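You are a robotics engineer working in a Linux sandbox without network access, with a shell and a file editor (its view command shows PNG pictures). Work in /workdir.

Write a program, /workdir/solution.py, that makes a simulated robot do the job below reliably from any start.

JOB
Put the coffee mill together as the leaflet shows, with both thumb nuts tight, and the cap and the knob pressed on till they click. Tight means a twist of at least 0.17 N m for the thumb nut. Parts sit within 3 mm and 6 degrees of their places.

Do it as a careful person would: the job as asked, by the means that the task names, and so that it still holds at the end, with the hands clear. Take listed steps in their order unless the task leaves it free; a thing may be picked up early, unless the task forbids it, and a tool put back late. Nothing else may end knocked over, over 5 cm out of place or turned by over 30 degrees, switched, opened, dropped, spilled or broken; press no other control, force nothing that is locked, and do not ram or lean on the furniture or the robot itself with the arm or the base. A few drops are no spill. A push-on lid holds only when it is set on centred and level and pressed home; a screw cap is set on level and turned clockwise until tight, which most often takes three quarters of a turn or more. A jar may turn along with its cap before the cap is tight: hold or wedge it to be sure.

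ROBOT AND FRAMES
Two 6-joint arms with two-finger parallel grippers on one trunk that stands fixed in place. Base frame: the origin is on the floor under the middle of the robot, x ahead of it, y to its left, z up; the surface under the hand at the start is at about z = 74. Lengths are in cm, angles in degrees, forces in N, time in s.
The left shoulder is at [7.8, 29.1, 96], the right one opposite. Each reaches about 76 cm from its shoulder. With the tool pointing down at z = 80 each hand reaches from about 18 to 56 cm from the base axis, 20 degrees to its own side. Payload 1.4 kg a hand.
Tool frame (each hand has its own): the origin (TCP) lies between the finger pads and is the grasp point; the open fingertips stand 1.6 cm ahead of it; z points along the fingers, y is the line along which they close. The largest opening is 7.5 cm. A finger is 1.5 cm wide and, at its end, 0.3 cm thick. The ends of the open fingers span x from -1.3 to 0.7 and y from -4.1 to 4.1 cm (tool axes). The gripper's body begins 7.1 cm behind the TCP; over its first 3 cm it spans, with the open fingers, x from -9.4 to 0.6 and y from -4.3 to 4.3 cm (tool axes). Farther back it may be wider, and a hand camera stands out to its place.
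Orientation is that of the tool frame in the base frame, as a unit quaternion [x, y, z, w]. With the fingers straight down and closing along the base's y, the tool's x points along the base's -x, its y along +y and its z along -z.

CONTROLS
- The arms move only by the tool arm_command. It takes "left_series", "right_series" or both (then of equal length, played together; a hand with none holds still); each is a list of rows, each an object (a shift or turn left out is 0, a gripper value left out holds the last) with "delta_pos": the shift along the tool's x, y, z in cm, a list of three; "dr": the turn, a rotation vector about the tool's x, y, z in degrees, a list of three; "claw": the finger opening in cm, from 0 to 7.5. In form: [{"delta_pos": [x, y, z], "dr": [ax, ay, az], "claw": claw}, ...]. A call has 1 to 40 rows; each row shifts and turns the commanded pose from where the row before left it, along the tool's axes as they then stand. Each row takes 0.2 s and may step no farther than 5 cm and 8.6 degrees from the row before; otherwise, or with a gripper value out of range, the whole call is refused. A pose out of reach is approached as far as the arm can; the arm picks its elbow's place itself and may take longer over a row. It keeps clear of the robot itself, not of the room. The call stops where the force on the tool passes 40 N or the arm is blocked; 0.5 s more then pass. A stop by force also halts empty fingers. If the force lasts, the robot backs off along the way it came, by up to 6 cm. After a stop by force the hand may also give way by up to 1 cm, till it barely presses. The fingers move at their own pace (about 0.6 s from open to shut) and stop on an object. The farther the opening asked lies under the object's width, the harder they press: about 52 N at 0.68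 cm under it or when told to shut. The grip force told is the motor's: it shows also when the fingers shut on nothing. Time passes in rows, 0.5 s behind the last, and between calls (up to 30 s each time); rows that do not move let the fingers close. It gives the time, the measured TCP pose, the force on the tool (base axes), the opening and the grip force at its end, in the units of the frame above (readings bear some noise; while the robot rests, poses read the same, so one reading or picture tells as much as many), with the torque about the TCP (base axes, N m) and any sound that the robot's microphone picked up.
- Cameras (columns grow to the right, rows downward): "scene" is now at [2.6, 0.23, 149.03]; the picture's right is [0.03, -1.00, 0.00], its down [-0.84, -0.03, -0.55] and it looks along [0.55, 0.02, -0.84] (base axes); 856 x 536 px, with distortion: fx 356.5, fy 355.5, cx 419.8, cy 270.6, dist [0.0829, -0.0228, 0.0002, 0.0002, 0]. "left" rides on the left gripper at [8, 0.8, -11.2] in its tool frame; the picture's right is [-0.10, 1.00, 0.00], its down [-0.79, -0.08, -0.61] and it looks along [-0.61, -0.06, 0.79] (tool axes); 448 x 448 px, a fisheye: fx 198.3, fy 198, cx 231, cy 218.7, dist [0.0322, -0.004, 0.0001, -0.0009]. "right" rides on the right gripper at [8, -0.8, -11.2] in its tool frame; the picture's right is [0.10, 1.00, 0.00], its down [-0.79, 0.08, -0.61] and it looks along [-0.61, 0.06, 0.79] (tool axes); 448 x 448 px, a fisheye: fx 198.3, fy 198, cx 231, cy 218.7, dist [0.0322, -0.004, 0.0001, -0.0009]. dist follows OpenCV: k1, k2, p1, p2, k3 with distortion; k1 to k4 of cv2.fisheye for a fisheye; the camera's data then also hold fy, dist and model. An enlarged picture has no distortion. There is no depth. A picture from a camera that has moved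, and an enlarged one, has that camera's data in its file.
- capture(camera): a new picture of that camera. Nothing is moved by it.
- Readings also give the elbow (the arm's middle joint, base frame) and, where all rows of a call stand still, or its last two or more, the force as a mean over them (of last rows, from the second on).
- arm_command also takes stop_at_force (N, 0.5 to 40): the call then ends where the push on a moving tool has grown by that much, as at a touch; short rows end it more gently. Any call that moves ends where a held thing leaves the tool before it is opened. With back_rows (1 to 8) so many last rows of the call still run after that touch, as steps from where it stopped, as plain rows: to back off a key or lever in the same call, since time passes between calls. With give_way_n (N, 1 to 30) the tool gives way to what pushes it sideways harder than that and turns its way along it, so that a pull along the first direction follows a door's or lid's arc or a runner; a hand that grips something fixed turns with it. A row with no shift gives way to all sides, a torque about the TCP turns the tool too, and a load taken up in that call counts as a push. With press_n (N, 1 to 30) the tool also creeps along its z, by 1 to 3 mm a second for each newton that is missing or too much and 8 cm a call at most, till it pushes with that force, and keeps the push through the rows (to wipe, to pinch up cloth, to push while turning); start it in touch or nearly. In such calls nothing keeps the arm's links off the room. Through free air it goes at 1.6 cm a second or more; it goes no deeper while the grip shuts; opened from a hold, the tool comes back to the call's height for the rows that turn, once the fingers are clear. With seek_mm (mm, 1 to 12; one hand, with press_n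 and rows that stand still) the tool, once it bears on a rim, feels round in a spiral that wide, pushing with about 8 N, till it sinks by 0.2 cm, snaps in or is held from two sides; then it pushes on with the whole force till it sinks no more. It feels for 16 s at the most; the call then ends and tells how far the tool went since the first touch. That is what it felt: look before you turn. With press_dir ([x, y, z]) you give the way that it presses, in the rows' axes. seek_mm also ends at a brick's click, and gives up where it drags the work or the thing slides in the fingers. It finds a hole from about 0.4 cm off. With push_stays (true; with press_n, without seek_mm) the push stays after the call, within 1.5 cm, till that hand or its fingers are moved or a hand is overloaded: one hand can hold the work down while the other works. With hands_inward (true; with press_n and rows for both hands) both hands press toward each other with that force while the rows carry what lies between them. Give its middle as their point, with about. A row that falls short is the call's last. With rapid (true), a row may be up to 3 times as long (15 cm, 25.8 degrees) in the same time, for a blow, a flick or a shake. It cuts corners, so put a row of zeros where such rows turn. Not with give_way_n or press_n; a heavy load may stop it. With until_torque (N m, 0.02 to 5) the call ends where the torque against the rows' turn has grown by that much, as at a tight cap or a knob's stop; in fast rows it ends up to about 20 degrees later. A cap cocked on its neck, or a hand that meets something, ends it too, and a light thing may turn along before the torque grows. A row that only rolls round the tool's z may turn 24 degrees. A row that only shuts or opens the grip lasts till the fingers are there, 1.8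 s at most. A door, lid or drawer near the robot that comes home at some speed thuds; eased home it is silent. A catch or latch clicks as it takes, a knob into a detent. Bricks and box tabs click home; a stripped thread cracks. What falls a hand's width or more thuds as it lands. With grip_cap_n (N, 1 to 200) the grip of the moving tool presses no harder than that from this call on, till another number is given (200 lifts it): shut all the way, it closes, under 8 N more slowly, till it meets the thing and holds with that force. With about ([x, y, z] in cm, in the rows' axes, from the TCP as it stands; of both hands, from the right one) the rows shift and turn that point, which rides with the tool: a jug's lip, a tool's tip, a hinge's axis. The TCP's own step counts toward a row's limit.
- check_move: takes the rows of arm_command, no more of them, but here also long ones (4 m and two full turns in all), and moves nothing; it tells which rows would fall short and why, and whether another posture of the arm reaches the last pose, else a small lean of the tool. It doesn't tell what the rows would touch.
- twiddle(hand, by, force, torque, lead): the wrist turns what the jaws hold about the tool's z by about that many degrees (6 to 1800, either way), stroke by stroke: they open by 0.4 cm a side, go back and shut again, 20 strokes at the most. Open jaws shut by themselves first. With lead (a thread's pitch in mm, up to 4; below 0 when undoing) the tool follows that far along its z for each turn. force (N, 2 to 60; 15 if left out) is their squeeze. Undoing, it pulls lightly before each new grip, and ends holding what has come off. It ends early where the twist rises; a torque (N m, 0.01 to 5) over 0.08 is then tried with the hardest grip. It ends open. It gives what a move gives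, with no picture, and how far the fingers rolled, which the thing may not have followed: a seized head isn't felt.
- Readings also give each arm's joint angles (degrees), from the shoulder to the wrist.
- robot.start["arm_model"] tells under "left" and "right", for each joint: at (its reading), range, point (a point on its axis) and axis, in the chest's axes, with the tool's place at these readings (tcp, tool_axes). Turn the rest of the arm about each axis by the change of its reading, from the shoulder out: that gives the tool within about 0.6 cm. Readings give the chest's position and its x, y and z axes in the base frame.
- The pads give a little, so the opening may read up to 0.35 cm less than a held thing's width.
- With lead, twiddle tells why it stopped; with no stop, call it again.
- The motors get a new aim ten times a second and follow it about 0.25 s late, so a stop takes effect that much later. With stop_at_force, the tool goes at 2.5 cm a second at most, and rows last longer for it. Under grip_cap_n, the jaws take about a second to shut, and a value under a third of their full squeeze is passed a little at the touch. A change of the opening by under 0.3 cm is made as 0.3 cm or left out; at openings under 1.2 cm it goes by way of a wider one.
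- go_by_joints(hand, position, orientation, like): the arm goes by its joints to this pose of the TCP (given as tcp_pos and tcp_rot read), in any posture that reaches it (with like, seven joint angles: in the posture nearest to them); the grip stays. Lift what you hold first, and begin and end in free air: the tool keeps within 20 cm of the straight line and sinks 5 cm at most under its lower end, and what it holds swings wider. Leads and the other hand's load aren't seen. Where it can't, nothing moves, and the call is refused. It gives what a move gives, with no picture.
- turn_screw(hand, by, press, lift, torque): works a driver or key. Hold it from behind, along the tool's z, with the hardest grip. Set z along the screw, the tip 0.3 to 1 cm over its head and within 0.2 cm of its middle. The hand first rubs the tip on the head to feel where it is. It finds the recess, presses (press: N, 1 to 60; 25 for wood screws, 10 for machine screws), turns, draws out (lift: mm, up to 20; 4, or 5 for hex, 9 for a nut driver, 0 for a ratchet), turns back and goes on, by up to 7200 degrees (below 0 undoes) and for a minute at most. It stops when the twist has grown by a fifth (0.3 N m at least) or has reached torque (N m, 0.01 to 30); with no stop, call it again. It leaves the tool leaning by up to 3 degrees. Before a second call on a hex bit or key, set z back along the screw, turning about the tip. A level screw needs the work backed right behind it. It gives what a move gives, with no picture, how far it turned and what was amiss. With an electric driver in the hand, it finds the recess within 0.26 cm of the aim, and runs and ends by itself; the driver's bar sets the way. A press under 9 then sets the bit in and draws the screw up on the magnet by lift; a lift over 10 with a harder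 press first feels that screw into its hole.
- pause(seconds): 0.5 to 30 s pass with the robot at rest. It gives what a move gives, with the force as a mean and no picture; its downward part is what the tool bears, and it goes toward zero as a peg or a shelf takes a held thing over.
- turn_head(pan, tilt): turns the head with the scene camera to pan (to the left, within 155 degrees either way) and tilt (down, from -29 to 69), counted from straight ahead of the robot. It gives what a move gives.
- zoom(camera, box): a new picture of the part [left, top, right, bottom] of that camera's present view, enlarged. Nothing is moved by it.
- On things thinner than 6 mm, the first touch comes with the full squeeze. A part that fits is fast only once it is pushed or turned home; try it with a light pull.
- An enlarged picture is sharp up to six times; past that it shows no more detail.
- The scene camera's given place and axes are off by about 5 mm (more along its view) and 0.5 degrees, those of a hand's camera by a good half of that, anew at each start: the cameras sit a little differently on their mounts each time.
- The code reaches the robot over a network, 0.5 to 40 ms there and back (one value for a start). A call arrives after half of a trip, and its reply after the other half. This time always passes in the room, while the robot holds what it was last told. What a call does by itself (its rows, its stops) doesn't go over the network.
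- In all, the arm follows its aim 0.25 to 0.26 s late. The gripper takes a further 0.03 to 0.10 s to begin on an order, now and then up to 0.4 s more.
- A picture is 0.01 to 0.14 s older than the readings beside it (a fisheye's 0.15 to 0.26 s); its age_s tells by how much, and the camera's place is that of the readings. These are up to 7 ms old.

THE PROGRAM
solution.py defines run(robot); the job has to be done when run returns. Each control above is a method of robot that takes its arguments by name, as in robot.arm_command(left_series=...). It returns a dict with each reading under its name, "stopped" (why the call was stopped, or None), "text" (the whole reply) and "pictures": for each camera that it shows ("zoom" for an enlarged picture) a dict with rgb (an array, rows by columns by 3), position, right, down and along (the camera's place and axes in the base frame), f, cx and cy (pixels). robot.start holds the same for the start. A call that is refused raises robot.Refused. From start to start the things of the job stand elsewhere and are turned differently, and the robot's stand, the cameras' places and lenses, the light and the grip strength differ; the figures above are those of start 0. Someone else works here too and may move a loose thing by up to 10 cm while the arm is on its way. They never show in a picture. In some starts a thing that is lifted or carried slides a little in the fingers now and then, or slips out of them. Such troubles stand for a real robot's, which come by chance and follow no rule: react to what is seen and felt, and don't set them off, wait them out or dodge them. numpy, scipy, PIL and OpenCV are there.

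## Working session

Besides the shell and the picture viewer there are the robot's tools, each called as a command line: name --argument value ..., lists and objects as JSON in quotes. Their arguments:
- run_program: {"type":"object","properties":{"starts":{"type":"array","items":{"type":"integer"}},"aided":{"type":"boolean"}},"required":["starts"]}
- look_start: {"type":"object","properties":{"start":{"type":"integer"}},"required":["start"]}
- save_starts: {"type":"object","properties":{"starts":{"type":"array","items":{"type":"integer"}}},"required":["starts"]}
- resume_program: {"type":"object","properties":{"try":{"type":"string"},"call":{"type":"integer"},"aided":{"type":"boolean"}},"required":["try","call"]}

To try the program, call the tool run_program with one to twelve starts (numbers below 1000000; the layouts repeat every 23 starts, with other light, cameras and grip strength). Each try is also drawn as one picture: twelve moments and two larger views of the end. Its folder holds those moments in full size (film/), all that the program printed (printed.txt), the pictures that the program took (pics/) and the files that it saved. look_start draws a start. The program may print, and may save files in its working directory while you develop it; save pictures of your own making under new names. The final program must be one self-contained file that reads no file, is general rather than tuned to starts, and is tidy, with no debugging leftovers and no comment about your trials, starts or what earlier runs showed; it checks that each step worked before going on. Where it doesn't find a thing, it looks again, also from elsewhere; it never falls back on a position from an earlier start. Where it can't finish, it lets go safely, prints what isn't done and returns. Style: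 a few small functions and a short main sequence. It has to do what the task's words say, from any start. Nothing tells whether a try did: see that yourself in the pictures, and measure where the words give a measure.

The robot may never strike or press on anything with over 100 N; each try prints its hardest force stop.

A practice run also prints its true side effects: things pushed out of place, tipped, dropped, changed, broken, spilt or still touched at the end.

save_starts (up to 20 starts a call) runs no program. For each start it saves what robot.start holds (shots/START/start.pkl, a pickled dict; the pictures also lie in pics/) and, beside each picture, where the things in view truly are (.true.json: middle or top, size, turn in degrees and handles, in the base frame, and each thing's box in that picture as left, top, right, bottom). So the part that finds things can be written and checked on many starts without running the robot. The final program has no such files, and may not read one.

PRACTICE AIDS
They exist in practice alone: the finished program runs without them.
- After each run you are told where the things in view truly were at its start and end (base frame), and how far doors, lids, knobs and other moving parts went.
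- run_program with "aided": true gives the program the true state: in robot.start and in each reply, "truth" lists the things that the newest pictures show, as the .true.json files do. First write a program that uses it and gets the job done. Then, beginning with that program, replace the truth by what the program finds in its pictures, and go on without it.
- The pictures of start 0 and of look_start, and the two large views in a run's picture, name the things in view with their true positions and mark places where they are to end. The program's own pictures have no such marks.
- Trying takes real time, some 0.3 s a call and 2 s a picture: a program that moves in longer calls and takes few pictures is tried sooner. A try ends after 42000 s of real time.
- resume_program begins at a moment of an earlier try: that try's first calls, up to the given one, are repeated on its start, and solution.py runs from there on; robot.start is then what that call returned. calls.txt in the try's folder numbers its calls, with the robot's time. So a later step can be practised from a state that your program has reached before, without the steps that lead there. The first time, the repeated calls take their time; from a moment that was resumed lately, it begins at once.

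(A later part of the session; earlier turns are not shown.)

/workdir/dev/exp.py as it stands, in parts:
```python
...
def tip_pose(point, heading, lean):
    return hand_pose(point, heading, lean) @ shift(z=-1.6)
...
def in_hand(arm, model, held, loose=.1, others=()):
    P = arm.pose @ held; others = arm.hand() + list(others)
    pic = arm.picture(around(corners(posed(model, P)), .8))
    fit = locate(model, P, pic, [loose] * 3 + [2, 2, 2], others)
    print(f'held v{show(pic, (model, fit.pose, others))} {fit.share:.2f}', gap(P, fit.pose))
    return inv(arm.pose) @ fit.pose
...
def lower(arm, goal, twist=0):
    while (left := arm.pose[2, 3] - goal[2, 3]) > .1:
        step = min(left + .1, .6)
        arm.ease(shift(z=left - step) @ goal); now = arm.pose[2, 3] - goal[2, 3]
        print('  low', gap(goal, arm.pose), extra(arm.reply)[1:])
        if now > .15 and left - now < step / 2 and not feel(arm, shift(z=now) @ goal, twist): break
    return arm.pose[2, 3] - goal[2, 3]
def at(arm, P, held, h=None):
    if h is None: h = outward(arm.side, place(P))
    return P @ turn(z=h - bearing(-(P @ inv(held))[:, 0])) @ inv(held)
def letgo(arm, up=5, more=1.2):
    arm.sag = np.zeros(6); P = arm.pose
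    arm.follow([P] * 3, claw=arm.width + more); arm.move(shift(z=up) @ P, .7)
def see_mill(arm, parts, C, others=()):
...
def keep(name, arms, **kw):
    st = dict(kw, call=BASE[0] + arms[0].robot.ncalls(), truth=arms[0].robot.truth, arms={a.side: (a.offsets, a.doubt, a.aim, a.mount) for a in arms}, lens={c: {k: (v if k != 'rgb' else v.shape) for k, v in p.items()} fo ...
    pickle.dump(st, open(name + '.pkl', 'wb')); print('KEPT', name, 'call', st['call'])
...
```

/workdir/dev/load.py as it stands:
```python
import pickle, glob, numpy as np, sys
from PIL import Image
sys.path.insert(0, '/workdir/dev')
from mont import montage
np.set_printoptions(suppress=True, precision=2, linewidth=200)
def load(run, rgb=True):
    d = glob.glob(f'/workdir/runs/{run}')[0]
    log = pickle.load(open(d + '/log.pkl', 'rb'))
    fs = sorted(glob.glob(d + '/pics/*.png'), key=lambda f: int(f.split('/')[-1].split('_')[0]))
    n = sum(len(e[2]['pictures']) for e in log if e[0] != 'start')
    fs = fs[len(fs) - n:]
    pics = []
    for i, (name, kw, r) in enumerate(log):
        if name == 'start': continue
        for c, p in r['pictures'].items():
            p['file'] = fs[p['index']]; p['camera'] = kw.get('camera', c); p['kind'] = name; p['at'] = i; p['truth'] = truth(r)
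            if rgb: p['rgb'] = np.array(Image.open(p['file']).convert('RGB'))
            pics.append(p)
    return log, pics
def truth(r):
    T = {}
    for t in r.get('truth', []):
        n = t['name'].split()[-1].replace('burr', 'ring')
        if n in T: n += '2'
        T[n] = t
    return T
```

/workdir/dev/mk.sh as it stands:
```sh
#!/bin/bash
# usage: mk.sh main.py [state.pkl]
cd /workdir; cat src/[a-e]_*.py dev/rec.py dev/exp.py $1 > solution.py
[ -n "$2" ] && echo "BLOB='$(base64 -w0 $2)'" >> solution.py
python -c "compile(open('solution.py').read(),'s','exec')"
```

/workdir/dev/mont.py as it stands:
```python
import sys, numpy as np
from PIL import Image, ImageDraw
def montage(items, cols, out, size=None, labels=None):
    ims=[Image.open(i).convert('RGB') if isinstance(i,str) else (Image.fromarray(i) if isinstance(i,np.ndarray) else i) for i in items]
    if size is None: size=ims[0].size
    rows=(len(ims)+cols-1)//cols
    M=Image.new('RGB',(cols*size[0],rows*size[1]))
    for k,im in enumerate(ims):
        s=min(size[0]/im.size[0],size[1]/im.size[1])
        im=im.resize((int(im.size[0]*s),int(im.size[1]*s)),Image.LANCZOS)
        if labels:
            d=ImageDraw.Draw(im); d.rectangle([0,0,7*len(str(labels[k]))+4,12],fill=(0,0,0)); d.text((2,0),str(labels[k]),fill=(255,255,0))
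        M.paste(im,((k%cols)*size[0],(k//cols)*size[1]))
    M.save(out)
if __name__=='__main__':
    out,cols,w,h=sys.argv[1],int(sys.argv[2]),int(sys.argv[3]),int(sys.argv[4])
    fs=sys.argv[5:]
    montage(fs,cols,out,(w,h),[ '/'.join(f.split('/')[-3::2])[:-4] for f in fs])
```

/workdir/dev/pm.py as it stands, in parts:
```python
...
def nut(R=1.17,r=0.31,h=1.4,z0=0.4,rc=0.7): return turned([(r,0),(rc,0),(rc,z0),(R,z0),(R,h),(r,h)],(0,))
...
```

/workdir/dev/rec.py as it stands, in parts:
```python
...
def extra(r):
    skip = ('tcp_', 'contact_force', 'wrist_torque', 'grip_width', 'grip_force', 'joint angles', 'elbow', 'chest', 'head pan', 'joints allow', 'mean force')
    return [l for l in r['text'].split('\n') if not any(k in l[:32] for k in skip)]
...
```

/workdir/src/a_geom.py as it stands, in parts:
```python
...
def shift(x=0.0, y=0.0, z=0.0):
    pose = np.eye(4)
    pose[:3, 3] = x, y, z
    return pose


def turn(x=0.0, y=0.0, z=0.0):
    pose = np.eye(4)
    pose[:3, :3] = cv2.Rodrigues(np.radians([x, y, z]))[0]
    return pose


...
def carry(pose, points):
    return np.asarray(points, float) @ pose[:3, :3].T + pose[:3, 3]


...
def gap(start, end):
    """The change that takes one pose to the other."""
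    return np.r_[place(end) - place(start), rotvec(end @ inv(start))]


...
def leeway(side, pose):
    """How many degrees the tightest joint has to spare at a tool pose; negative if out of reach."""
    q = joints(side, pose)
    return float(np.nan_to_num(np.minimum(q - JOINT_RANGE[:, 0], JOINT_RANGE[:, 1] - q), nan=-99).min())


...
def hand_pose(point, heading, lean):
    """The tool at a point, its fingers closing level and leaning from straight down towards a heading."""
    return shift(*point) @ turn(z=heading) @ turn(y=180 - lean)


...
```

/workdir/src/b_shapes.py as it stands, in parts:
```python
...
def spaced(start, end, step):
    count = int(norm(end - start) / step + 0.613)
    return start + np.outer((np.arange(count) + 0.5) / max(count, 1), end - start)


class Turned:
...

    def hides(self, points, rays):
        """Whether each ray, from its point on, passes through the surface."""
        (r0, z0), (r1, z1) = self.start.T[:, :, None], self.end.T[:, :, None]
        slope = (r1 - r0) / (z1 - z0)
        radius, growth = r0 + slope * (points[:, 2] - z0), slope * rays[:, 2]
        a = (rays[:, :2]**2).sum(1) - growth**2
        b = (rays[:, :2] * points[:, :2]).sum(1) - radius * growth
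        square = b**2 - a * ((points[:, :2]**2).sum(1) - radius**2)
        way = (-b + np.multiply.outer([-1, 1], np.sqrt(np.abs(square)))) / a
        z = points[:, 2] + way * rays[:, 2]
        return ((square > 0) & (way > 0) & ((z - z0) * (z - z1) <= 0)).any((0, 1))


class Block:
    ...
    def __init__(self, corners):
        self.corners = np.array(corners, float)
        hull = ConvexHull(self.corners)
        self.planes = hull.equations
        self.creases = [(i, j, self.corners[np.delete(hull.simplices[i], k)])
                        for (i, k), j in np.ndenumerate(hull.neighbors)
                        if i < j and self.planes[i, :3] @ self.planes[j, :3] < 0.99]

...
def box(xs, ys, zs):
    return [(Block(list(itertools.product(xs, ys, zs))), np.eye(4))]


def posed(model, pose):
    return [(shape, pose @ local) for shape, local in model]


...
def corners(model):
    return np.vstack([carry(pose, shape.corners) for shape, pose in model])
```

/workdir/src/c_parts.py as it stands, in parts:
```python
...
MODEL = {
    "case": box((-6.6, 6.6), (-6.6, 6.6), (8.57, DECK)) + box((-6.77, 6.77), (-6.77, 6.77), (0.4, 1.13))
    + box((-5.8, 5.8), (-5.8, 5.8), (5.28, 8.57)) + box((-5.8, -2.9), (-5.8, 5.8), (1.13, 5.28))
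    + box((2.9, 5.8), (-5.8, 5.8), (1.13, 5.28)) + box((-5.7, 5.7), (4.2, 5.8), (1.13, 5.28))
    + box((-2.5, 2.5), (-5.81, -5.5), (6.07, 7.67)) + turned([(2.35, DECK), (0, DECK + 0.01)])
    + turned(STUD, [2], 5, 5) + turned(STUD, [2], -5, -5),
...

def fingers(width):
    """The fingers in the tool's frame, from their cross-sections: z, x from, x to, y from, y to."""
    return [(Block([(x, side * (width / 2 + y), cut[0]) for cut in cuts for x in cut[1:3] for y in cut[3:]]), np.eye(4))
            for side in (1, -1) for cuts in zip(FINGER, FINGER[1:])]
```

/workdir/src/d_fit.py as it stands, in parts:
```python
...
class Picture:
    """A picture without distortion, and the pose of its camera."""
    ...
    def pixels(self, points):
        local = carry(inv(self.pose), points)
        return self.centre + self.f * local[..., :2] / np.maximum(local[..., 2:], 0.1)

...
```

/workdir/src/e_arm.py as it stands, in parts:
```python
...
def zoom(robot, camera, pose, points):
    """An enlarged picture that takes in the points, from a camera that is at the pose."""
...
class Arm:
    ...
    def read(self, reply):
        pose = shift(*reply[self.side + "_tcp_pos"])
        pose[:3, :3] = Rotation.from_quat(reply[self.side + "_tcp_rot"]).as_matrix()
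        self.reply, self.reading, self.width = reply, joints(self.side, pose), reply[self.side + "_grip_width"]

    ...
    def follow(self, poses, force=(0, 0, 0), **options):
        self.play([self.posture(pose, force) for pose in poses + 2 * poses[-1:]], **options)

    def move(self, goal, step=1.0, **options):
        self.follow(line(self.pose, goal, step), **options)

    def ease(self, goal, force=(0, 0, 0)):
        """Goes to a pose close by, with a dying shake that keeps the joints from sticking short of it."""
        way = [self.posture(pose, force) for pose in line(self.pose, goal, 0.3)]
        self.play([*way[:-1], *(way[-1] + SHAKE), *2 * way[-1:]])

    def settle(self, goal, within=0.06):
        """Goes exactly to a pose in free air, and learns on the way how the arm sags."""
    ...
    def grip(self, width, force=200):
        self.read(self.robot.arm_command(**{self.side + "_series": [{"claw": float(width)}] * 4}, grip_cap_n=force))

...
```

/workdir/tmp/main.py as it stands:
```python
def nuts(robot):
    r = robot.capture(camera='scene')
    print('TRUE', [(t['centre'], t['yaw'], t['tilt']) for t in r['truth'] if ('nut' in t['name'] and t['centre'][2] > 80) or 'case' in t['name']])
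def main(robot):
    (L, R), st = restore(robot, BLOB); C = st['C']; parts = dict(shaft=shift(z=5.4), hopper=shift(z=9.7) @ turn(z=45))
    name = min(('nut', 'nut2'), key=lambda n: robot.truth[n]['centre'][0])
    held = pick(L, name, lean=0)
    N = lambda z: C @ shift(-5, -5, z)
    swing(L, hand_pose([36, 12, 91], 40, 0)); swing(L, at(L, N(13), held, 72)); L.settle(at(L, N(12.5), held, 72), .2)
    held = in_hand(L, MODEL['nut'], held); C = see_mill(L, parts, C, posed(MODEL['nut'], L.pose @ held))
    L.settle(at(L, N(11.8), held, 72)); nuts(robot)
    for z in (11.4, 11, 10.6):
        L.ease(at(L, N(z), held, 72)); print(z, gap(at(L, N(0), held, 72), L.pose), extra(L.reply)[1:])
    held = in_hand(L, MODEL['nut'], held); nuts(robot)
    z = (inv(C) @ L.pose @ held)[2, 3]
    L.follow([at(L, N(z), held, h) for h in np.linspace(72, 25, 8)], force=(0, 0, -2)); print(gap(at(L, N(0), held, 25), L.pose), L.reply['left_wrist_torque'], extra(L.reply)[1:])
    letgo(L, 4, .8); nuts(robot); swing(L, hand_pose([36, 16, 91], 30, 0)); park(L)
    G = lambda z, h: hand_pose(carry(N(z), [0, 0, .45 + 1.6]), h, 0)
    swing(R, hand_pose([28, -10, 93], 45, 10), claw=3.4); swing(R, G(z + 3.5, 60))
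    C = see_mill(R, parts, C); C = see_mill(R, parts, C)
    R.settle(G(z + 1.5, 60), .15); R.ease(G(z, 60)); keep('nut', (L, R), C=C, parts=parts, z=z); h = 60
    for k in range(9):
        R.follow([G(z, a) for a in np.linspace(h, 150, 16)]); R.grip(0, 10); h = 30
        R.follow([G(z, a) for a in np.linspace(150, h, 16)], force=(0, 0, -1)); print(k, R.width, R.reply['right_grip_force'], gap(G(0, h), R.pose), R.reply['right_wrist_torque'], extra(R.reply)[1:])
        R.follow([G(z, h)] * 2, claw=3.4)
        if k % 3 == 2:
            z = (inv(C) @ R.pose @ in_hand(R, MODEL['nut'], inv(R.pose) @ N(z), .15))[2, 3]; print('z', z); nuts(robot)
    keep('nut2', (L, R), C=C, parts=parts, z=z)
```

resume_program --try "013_start0" --call 137 --aided true

```text
start 0: the program ran to its end; ended at 405 s after 32 calls; force stops 0; side effects: none; picture: runs/014_start0/film.png
truly, at the start (base frame, cm): coffee mill case middle [55.6, 2.8, 79.7], turned -83.0 degrees; burr shaft middle [58.6, -10.3, 81.7], turned -109.0 degrees; ring burr middle [43.5, -20.0, 75.4], turned -13.0 degrees; bean hopper middle [51.5, 20.0, 76.3], turned 2.0 degrees; hopper lid middle [42.6, 33.9, 74.8], turned -73.0 degrees; steel spacer middle [38.2, -31.6, 74.5], turned -56.0 degrees; mill crank middle [47.5, -32.6, 75.0], turned -61.0 degrees; grounds drawer middle [37.8, 13.1, 76.2], turned 178.0 degrees; thumb nut middle [62.9, 32.6, 74.7], turned 46.0 degrees; thumb nut middle [38.9, 24.4, 74.7], turned -173.0 degrees; shaft cap middle [51.3, -23.8, 74.9], turned -151.0 degrees; crank knob middle [50.6, -17.6, 75.7], turned -29.0 degrees; shaft holder middle [58.6, -10.3, 75.0], turned -109.0 degrees
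truly, at the end (base frame, cm): coffee mill case middle [43.2, -1.9, 79.7], turned -89.0 degrees; burr shaft middle [43.2, -1.9, 86.1], turned -92.0 degrees; bean hopper middle [43.2, -2.0, 86.0], turned -89.0 degrees; hopper lid middle [42.6, 33.9, 74.8], turned -73.0 degrees; steel spacer middle [38.2, -31.6, 74.5], turned -56.0 degrees; mill crank middle [47.5, -32.6, 75.0], turned -61.0 degrees; grounds drawer middle [37.8, 13.1, 76.2], turned 178.0 degrees; thumb nut middle [62.9, 32.6, 74.7], turned 46.0 degrees; thumb nut middle [38.0, 3.0, 85.4], turned -129.0 degrees; shaft cap middle [51.3, -23.8, 74.9], turned -151.0 degrees; crank knob middle [50.6, -17.6, 75.7], turned -29.0 degrees; shaft holder middle [58.2, -10.5, 75.0], turned -109.0 degrees
see nut2 v0 0.53 free [-0.68  0.59 -0.3   1.03  1.38 -0.03] fit [-0.67  0.57 -0.12  0.03  0.01 -0.06] offs [-0.62 -0.72  1.9  -1.23 -1.95  2.93]
see nut2 v1 0.51 free [-0.03  0.03 -0.17  1.28  1.4  -0.08] fit [-0.01  0.   -0.09  0.04  0.03 -0.11] offs [-0.62 -0.86  1.99 -1.29 -1.92  2.95]
at [ 0.01 -0.    0.   -0.17 -0.1   0.04]
width 2.16 51.8
held v2 0.54 [ 0.05 -0.03 -0.13 -0.2   0.77  0.  ]
held v3 0.44 [-0.02  0.01 -0.02 -0.27  0.64 -0.  ]
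mill v4 0.79 f 366 [-0.44  0.15 -0.28  0.77  0.6  -0.34] [-0.25 -0.14  0.02  0.25  0.4  -0.48]
TRUE [([43.2, -1.9, 79.7], -89.0, 0), ([38.1, 2.9, 86.5], -82.0, 1)]
11.4 [ 0.1  -0.07 11.51 -0.04 -0.11  0.32] []
11 [ 0.09 -0.12 11.46 -0.31 -0.31  0.07] []
10.6 [ 0.03 -0.16 11.45 -0.72 -0.34  0.07] []
held v5 0.40 [ 0.    0.01 -0.   -0.27  0.48 -0.01]
TRUE [([43.2, -1.9, 79.7], -89.0, 0), ([38.2, 2.9, 86.2], -82.0, 0)]
[-0.06  0.06 11.09  0.35  0.03  0.29] [-0.06, 0.03, 0.02] []
TRUE [([43.2, -1.9, 79.7], -89.0, 0), ([38.0, 3.0, 85.4], -129.0, 0)]
Traceback (most recent call last):
  File "solution.py", line 561, in run
    main(REC)
    ~~~~^^^^^
  File "solution.py", line 690, in main
    swing(R, hand_pose([28, -10, 93], 45, 10), claw=3.4); swing(R, G(z + 3.5, 60))
                                                          ~~~~~^^^^^^^^^^^^^^^^^^^
  File "solution.py", line 583, in swing
    n = int(np.abs(b - a).max() / 5) + 3
        ~~~^^^^^^^^^^^^^^^^^^^^^^^^^
ValueError: cannot convert float NaN to integer
Traceback (most recent call last):
  File "solution.py", line 561, in run
    main(REC)
    ~~~~^^^^^
  File "solution.py", line 690, in main
    swing(R, hand_pose([28, -10, 93], 45, 10), claw=3.4); swing(R, G(z + 3.5, 60))
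                                                          ~~~~~^^^^^^^^^^^^^^^^^^^
  File "solution.py", line 583, in swing
    n = int(np.abs(b - a).max() / 5) + 3
        ~~~^^^^^^^^^^^^^^^^^^^^^^^^^
ValueError: cannot convert float NaN to integer

real 84 cpu 2 pics 9
```

```bash
cd /workdir; python dev/mont.py tmp/m.png 3 560 560 runs/014_start0/v00{1,2,3,4,5}.jpg $(ls runs/014_start0/pics/*zoom.png | tail -1)
```

```text
(no output)
```

View /workdir/tmp/m.png

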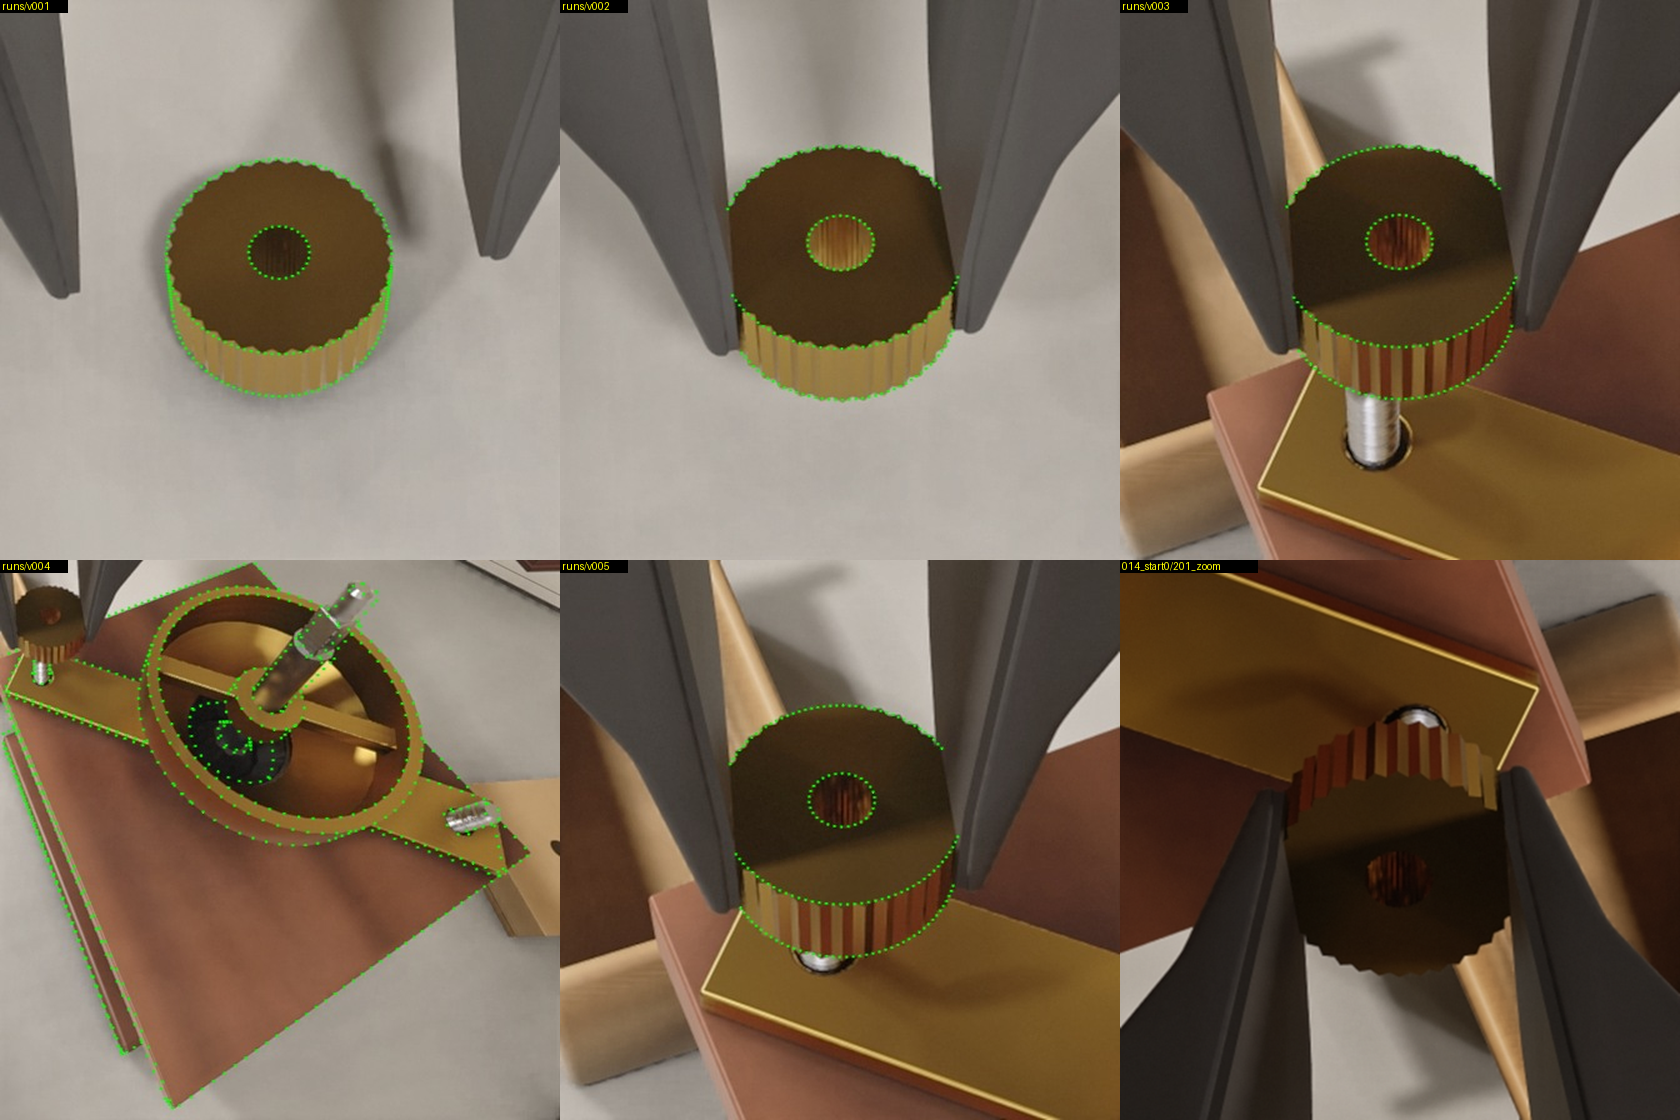

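```bash
cd /workdir
python - <<'E'
s=open('src/b_shapes.py').read()
s=s.replace('''    def hides(self, points, rays):
        """Whether''','''    def surface(self, step):
        profile = np.vstack([self.start, *(spaced(a, b, step) for a, b in zip(self.start, self.end))])
        return np.array([(r * np.cos(a), r * np.sin(a), z) for r, z in profile
                         for a in np.arange(0, 2 * np.pi, step / (r + 0.2))])

    def hides(self, points, rays):
        """Whether''')
s=s.replace('''        self.planes = hull.equations
''','''        self.planes, self.faces = hull.equations, self.corners[hull.simplices]
''')
s=s.replace('''    def hides(self, points, rays):
        closing''','''    def surface(self, step):
        count = int(norm(np.ptp(self.corners, axis=0)) / step) + 1
        shares = np.array([(i, j, count - i - j) for i in range(count + 1) for j in range(count + 1 - i)]) / count
        return (shares @ self.faces).reshape(-1, 3)

    def hides(self, points, rays):
        closing''')
s+='''
def surface(model, step=0.6):
    """Points all over a model, about a step apart."""
    points = np.vstack([carry(pose, shape.surface(step)) for shape, pose in model])
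    return points[np.unique(np.round(points / (0.7 * step)), axis=0, return_index=True)[1]]


def clearance(blocks, pose, points):
    """How far the nearest point stays from a model of blocks at a pose; 3 cm at the most."""
    points, least = carry(inv(pose), points), 3.0
    for block, local in blocks:
        own = carry(inv(local), points)
        own = own[((own > block.corners.min(0) - least) & (own < block.corners.max(0) + least)).all(1)]
        least = (own @ block.planes[:, :3].T + block.planes[:, 3]).max(1).min(initial=least)
    return least


'''
open('src/b_shapes.py','w').write(s)
s=open('src/c_parts.py').read()
s=s.replace('''

def fingers(''','''
GRIPPER = (box((-9.4, 0.7), (-4.5, 4.5), (-10.1, -6.2)) + box((-8.4, -0.4), (-4, 4), (-22, -10.1))
           + box((0, 10.3), (-2.2, 2.2), (-13.7, -10)))


def fingers(''')
open('src/c_parts.py','w').write(s)
E
cd dev; cat > t7.py <<'E'
from pm import *
import time
mill=MODEL['case']+posed(MODEL['shaft'],shift(z=5.4))+posed(MODEL['hopper'],shift(z=9.7)@turn(z=45))
pts=surface(mill); print(len(pts)); pts=pts[pts[:,2]>11.6]; hand=fingers(3.2)+GRIPPER
tip=lambda p,h,l: hand_pose(p,h,l)@shift(z=-1.6)
H=np.arange(0,181,15)
print('heading from shaft dir',H)
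t=time.time()
for l in (0,10,15,20,25,30): print(l,np.array([min(clearance(hand,tip([-5,-5,z],45+h,l),pts) for z in (10.6,11.3)) for h in H]))
print(time.time()-t)
for r in (36,40,44,48,52):
  for l in (0,10,15,20,25,30):
    ok=[h for h in range(0,181,5) if min(leeway('right',tip([6+r,-30,74+z],h,l)) for z in (10.6,13.5))>5]
    print((r,l,(ok[0],ok[-1]) if ok else None),end=' ')
  print()
for z in (77,85,90,93,96,99):
  print(z,[(l,(lambda a:(a[0],a[-1]) if a else None)([r for r in range(15,75) if leeway('right',tip([6+r,-30,z],0,l))>5])) for l in (0,10,15,20,30,40,50)])
E
python t7.py
```

```text
8825
heading from shaft dir [  0  15  30  45  60  75  90 105 120 135 150 165 180]
0 [-0.3  -0.32 -0.65 -0.43 -0.22  0.43  0.65  0.52  0.69  0.97  1.9   2.6   2.84]
10 [ 0.85  0.54  0.12 -0.06  0.1   0.56  0.67  0.36  0.41  0.52  1.21  1.9   2.14]
15 [1.19 0.96 0.39 0.22 0.28 0.63 0.69 0.34 0.14 0.36 0.85 1.52 1.75]
20 [1.59 1.38 0.78 0.51 0.4  0.71 0.71 0.25 0.04 0.1  0.47 1.13 1.38]
25 [ 2.    1.78  1.14  0.65  0.65  0.8   0.73  0.23 -0.1  -0.16  0.16  0.72  1.07]
30 [ 2.4   2.17  1.48  1.01  0.74  0.9   0.77  0.21 -0.28 -0.32 -0.23  0.3   0.68]
0.05545854568481445
(36, 0, (0, 115)) (36, 10, (0, 110)) (36, 15, (0, 110)) (36, 20, (0, 105)) (36, 25, (0, 105)) (36, 30, (0, 100)) 
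(40, 0, (0, 115)) (40, 10, (0, 110)) (40, 15, (0, 110)) (40, 20, (0, 105)) (40, 25, (0, 105)) (40, 30, (0, 100)) 
(44, 0, (0, 115)) (44, 10, (0, 110)) (44, 15, (0, 110)) (44, 20, (0, 105)) (44, 25, (0, 105)) (44, 30, (0, 100)) 
(48, 0, (75, 115)) (48, 10, (0, 110)) (48, 15, (0, 95)) (48, 20, (0, 90)) (48, 25, (0, 90)) (48, 30, (0, 85)) 
(52, 0, None) (52, 10, None) (52, 15, (0, 50)) (52, 20, (0, 65)) (52, 25, (0, 70)) (52, 30, (0, 75)) 
77 [(0, (15, 48)), (10, (15, 53)), (15, (15, 55)), (20, (16, 57)), (30, (21, 62)), (40, (26, 66)), (50, (30, 70))]
85 [(0, (15, 46)), (10, (15, 51)), (15, (15, 53)), (20, (15, 56)), (30, (15, 60)), (40, (15, 65)), (50, (25, 69))]
90 [(0, (15, 43)), (10, (15, 49)), (15, (15, 51)), (20, (15, 54)), (30, (15, 59)), (40, (15, 63)), (50, (16, 68))]
93 [(0, (15, 40)), (10, (15, 47)), (15, (15, 50)), (20, (15, 52)), (30, (15, 57)), (40, (15, 62)), (50, (15, 67))]
96 [(0, (15, 36)), (10, (15, 44)), (15, (15, 48)), (20, (15, 51)), (30, (15, 56)), (40, (15, 61)), (50, (15, 66))]
99 [(0, (17, 28)), (10, (15, 41)), (15, (15, 45)), (20, (15, 49)), (30, (15, 54)), (40, (15, 59)), (50, (15, 65))]
```

```bash
cd /workdir/dev; cat > t8.py <<'E'
from pm import *
ims=[]
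for s in range(1,13):
    log,pics=load(f'005_start{s}')
    k=4; X,Y=np.meshgrid(np.arange(95,10,-1/k),np.arange(60,-80,-1/k),indexing='ij'); P=np.stack([X,Y,74+0*X],-1)
    M=np.zeros(X.shape+(3,),np.uint8)
    for p in pics[1:7]:
        pic=Picture(p); u=pic.pixels(P).astype(np.float32); ok=((u>0)&(u<pic.size-1)).all(-1)
        M[ok]=cv2.remap(cv2.GaussianBlur(p['rgb'],(0,0),1.2),u,None,cv2.INTER_LINEAR)[ok]
    px=lambda x,y:(int((60-y)*k),int((95-x)*k))
    for sy in (30,-30): cv2.circle(M,px(6,sy),50*k,(0,255,0),1)
    cv2.circle(M,px(40,0),int(9.6*k),(255,0,0),1)
    ims.append(M)
montage(ims,3,'../tmp/m.png',labels=list(range(1,13)))
E
python t8.py
```

```text
(no output)
```

View /workdir/tmp/m.png

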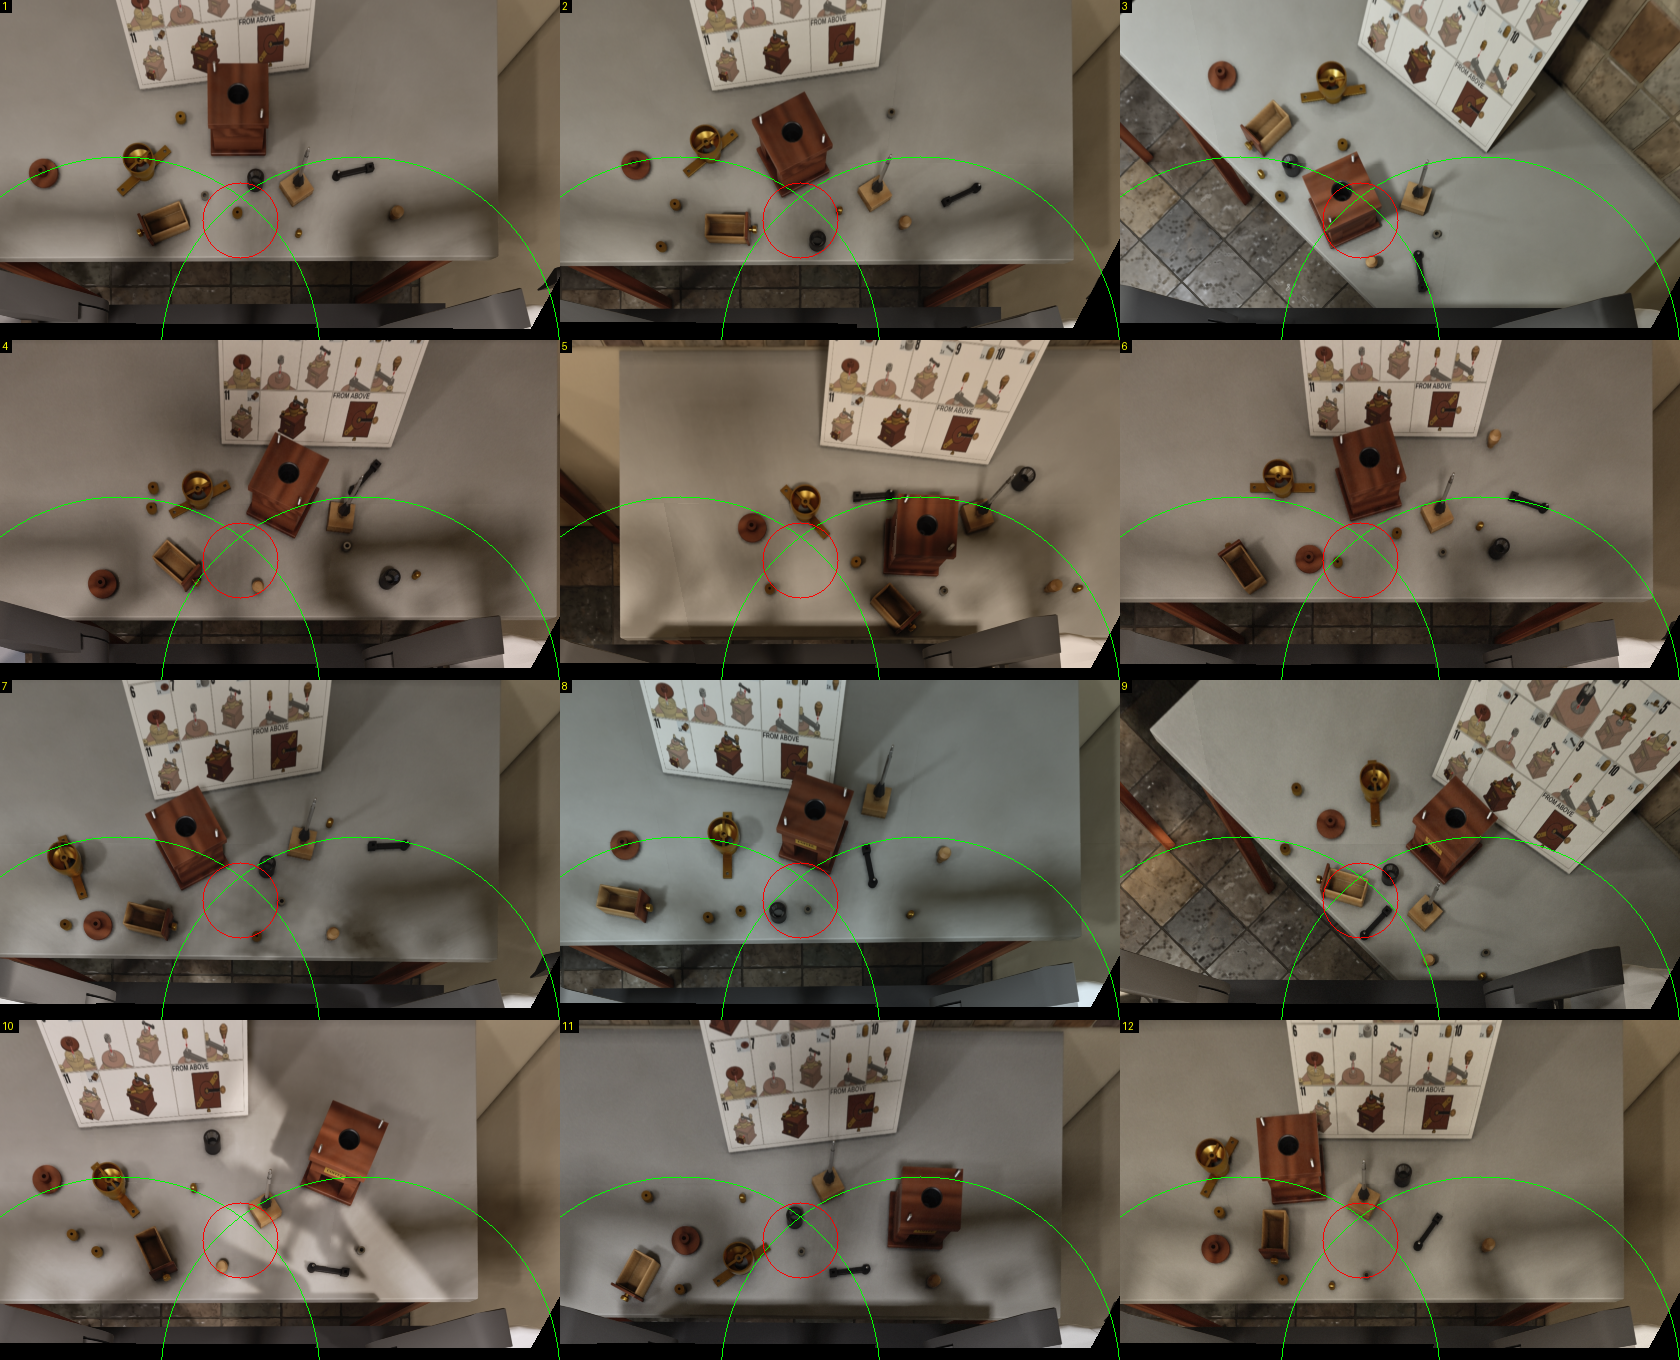

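```bash
cd /workdir
python - <<'E'
s=open('tmp/main.py').read()
a=s.index("    for z in (11.4")
s=s[:a]+'''    print('left', lower(L, at(L, N(10.7), held, 72))); letgo(L, 2, .8); nuts(robot); z = 10.7
    G = lambda z, h: tip_pose(carry(N(z), [0, 0, .45]), h, 22)
    L.move(G(z + 2, 72), 1); L.follow([G(z + 2, a) for a in np.linspace(72, -45, 16)])
    C = see_mill(L, parts, C)
    L.settle(G(z + 1.5, -45), .15); L.ease(G(z, -45)); keep('nut', (L, R), C=C, parts=parts, z=z); h = -45
    for k in range(14):
        L.follow([G(z, a) for a in np.linspace(h, 40, 22)]); L.grip(0, 8); h = -130
        L.follow([G(z, a) for a in np.linspace(40, h, 22)], force=(0, 0, -1)); print(k, L.width, L.reply['left_grip_force'], gap(G(0, h), L.pose), L.reply['left_wrist_torque'], extra(L.reply)[1:])
        L.follow([G(z, h)] * 2, claw=3.2)
        if k % 2:
            z = (inv(C) @ L.pose @ in_hand(L, MODEL['nut'], inv(L.pose) @ N(z), .15))[2, 3]; print('z', z); nuts(robot)
    keep('nut2', (L, R), C=C, parts=parts, z=z)
'''
open('tmp/main.py','w').write(s)
E
dev/mk.sh tmp/main.py runs/013_start0/hopper.pkl
```

```text
(no output)
```

resume_program --try "013_start0" --call 137 --aided true

```text
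start 0: the program ran to its end; ended at 632 s after 110 calls; force stops 0; side effects: none; picture: runs/015_start0/film.png
truly, at the start (base frame, cm): coffee mill case middle [55.6, 2.8, 79.7], turned -83.0 degrees; burr shaft middle [58.6, -10.3, 81.7], turned -109.0 degrees; ring burr middle [43.5, -20.0, 75.4], turned -13.0 degrees; bean hopper middle [51.5, 20.0, 76.3], turned 2.0 degrees; hopper lid middle [42.6, 33.9, 74.8], turned -73.0 degrees; steel spacer middle [38.2, -31.6, 74.5], turned -56.0 degrees; mill crank middle [47.5, -32.6, 75.0], turned -61.0 degrees; grounds drawer middle [37.8, 13.1, 76.2], turned 178.0 degrees; thumb nut middle [62.9, 32.6, 74.7], turned 46.0 degrees; thumb nut middle [38.9, 24.4, 74.7], turned -173.0 degrees; shaft cap middle [51.3, -23.8, 74.9], turned -151.0 degrees; crank knob middle [50.6, -17.6, 75.7], turned -29.0 degrees; shaft holder middle [58.6, -10.3, 75.0], turned -109.0 degrees
truly, at the end (base frame, cm): coffee mill case middle [43.1, -1.9, 79.7], turned -89.0 degrees; bean hopper middle [43.1, -1.9, 86.0], turned -89.0 degrees; hopper lid middle [42.6, 33.9, 74.8], turned -73.0 degrees; steel spacer middle [38.2, -31.6, 74.5], turned -56.0 degrees; mill crank middle [47.5, -32.6, 75.0], turned -61.0 degrees; grounds drawer middle [37.8, 13.1, 76.2], turned 178.0 degrees; thumb nut middle [38.0, 3.0, 84.8], turned -72.0 degrees; shaft cap middle [51.3, -23.8, 74.9], turned -151.0 degrees; crank knob middle [50.6, -17.6, 75.7], turned -29.0 degrees; shaft holder middle [58.2, -10.5, 75.0], turned -109.0 degrees; leaflet middle [83.6, 1.1, 87.3], turned -71.0 degrees
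-0.24 -0.47 -0.01] []
    feel 0.3 [ 0.2  -0.02 -0.04  0.21 -0.12 -0.01] []
    feel 0.45 [ 0.17 -0.06 -0.04  0.21 -0.12 -0.01] []
    feel 0.6 [ 0.2  -0.02 -0.03  0.44 -0.23 -0.1 ] []
    feel 0.75 [ 0.2   0.01 -0.03  0.51 -0.32 -0.27] []
left 0.7012242009570997
TRUE [([43.2, -1.9, 79.7], -89.0, 0), ([38.2, 2.7, 85.8], -84.0, 28)]
mill v5 0.77 f 312 [-0.07  0.09  0.01 -0.02  0.35  0.04] [ 0.06  0.02  0.04 -0.12  0.15  0.21]
KEPT nut call 176
0 2.21 8.3 [ 0.1   0.02 10.71 -0.25 -0.49  0.38] [0.05, 0.02, 0.02] []
1 2.3 5.4 [ 0.09 -0.06 10.77 -0.29 -0.63  0.51] [-0.08, -0.07, 0.01] []
held v6 0.70 [ 0.26  0.08 -0.04 -0.08 -1.05 -0.  ]
z 10.661105748291128
TRUE [([43.2, -1.9, 79.7], -89.0, 0), ([38.0, 3.0, 85.3], -52.0, 0)]
2 2.32 10.7 [ 0.07 -0.02 10.71 -0.4  -0.44  0.39] [-0.06, -0.09, -0.04] []
3 2.21 9.1 [ 0.09 -0.04 10.37 -0.29 -0.55 -0.03] [0.04, 0.14, 0.07] []
held v7 0.74 [ 0.2   0.09 -0.1  -0.15 -1.01 -0.  ]
z 10.560176231124313
TRUE [([43.2, -1.9, 79.7], -89.0, 0), ([38.0, 3.0, 85.2], -16.0, 0)]
4 2.27 9.7 [ 0.04 -0.09 10.63 -0.74 -0.09  0.16] [0.01, -0.03, 0.06] []
5 2.32 10.7 [-0.04 -0.1  10.61 -0.81 -0.    0.05] [-0.07, -0.06, 0.07] []
held v8 0.73 [ 0.25  0.12 -0.05  0.03 -1.13 -0.  ]
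z 10.507808428610401
TRUE [([43.2, -1.9, 79.7], -89.0, 0), ([38.0, 3.0, 85.1], 1.0, 0)]
6 2.35 5.7 [-0.01 -0.05 10.46 -0.84 -0.14  0.18] [-0.03, -0.07, 0.03] []
7 2.18 9.1 [-0.02 -0.13 10.65 -1.15 -0.02  0.26] [-0.01, -0.1, 0.04] []
held v9 0.71 [ 0.27  0.19 -0.1   0.17 -0.96 -0.  ]
z 10.40533725712085
TRUE [([43.2, -1.9, 79.7], -89.0, 0), ([38.0, 3.0, 85.0], 29.0, 0)]
8 2.24 10.0 [-0.04 -0.18 10.49 -1.53  0.42  0.02] [-0.03, -0.01, 0.06] []
9 2.32 10.5 [-0.13 -0.19 10.38 -1.42  0.45 -0.05] [-0.02, -0.01, 0.02] []
held v10 0.73 [ 0.25  0.11 -0.09 -0.05 -1.17 -0.  ]
z 10.314546600186006
TRUE [([43.1, -1.9, 79.7], -89.0, 0), ([38.0, 3.0, 84.9], 44.0, 0)]
10 2.21 4.2 [ 0.04  0.01 10.47 -1.29  0.29  0.22] [-0.04, 0.0, 0.02] []
11 2.24 8.1 [-0.15 -0.17 10.44 -1.84  0.77 -0.1 ] [-0.07, 0.01, 0.02] []
held v11 0.75 [ 0.24  0.18 -0.13 -0.05 -1.06 -0.  ]
z 10.184140473889395
TRUE [([43.1, -1.9, 79.7], -89.0, 0), ([38.0, 3.0, 84.8], 78.0, 0)]
12 2.27 5.3 [ 0.03  0.02 10.41 -1.6   0.38  0.14] [0.03, 0.04, -0.01] []
13 0.0 39.5 [  1.33  -1.13  11.02  -6.86   1.44 113.85] [-0.05, -0.06, -0.02] []
held v12 0.70 [ 0.15  0.09 -0.05 -0.11 -0.83 -0.  ]
z 10.131629463594216
TRUE [([43.1, -1.9, 79.7], -89.0, 0), ([38.0, 3.0, 84.8], -72.0, 0)]
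KEPT nut2 call 247
real 452 cpu 5 pics 22
```

```bash
cd /workdir
head -12 runs/015_start0/printed.txt; cd dev; python - <<'E'
from pm import *
log,_=load('015_start0',False)
calls=[e for e in log if e[0] not in('note','start')]
for i,(n,kw,r) in list(enumerate(calls))[-14:]:
    if 'left_tcp_pos' in r:
        skip = ('tcp_', 'contact_force', 'wrist_torque', 'grip_width', 'grip_force', 'joint angles', 'elbow', 'chest', 'head pan', 'joints allow', 'mean force')
        print(138+i,n,len(kw.get('left_series',[])),r['left_tcp_pos'],r['left_joint angles'],r['left_grip_width'],r['left_grip_force'],r['stopped'],[l for l in r['text'].split('\n') if not any(k in l[:32] for k in skip)])
E
cd ..; python dev/mont.py tmp/m.png 4 448 448 runs/015_start0/v0{03,04,05,12}.jpg
```

```text
see nut2 v0 0.55 free [-0.67  0.59 -0.31  1.01  1.27 -0.03] fit [-0.67  0.57 -0.12  0.03  0.01 -0.06] offs [-0.62 -0.73  1.91 -1.23 -1.95  2.93]
see nut2 v1 0.50 free [-0.01  0.04 -0.2   1.05  1.51 -0.06] fit [ 0.01  0.02 -0.11  0.04  0.03 -0.09] offs [-0.62 -0.88  2.01 -1.29 -1.93  2.94]
at [ 0.05 -0.03 -0.   -0.05 -0.12 -0.1 ]
width 2.13 52.2
held v2 0.47 [ 0.1  -0.05 -0.1  -0.33  0.88  0.01]
held v3 0.48 [-0.01  0.   -0.03 -0.8   0.43 -0.  ]
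mill v4 0.80 f 363 [-0.47  0.13 -0.26  0.79  0.61 -0.43] [-0.29 -0.15  0.03  0.27  0.41 -0.57]
TRUE [([43.2, -1.9, 79.7], -89.0, 0), ([38.1, 3.0, 86.5], -83.0, 2)]
  low [ 0.15 -0.08  0.74 -0.24 -0.47 -0.01] []
    feel 0.3 [ 0.2  -0.02 -0.04  0.21 -0.12 -0.01] []
    feel 0.45 [ 0.17 -0.06 -0.04  0.21 -0.12 -0.01] []
    feel 0.6 [ 0.2  -0.02 -0.03  0.44 -0.23 -0.1 ] []
234 arm_command 4 [38.33, 3.94, 86.52] [34.8, 36.6, 0.0, 81.6, 63.9, 65.3, -91.9] 3.22 0.1 None ['t: 603.1']
237 arm_command 24 [37.95, 3.23, 86.41] [42.0, 33.6, 0.0, 86.3, 57.3, 109.7, 85.2] 3.22 0.2 None ['t: 608.7']
238 arm_command 4 [38.15, 3.07, 86.46] [42.0, 34.0, 0.0, 85.7, 57.5, 109.8, 85.4] 2.32 10.7 None ['t: 610.6']
239 arm_command 24 [38.2, 3.75, 86.49] [34.9, 36.5, 0.0, 82.0, 63.4, 64.8, -91.8] 2.27 5.3 None ['t: 616.0']
240 arm_command 4 [38.5, 4.09, 86.44] [34.6, 36.9, 0.0, 81.4, 64.1, 65.6, -92.2] 3.25 0.0 None ['t: 617.3']
241 arm_command 24 [37.99, 3.23, 86.44] [41.9, 33.6, 0.0, 86.3, 57.2, 109.5, 85.2] 3.25 0.0 None ['t: 622.6']
242 arm_command 4 [38.12, 3.12, 86.49] [41.9, 33.8, 0.0, 85.9, 57.3, 109.6, 85.4] 2.21 6.9 None ['t: 624.8']
243 arm_command 24 [39.22, 2.61, 86.81] [39.6, 25.8, 0.0, 99.6, 30.7, 96.7, 25.6] 0.0 40.3 stopped in row 9 (left hand): the held thing left the tool; the commanded pose is now the measured one ['t: 627.4', 'stopped in row 9 (left hand): the held thing left the tool; the commanded pose is now the measured one']
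244 go_by_joints 0 [39.68, 2.22, 86.99] [39.6, 25.7, 0.0, 99.6, 29.4, 96.8, 25.7] 0.0 39.5 None ['t: 628.1']
245 arm_command 17 [38.4, 3.42, 86.28] [35.7, 37.0, 0.0, 81.4, 62.9, 66.2, -90.8] 3.19 0.1 None ['t: 632.0']
```

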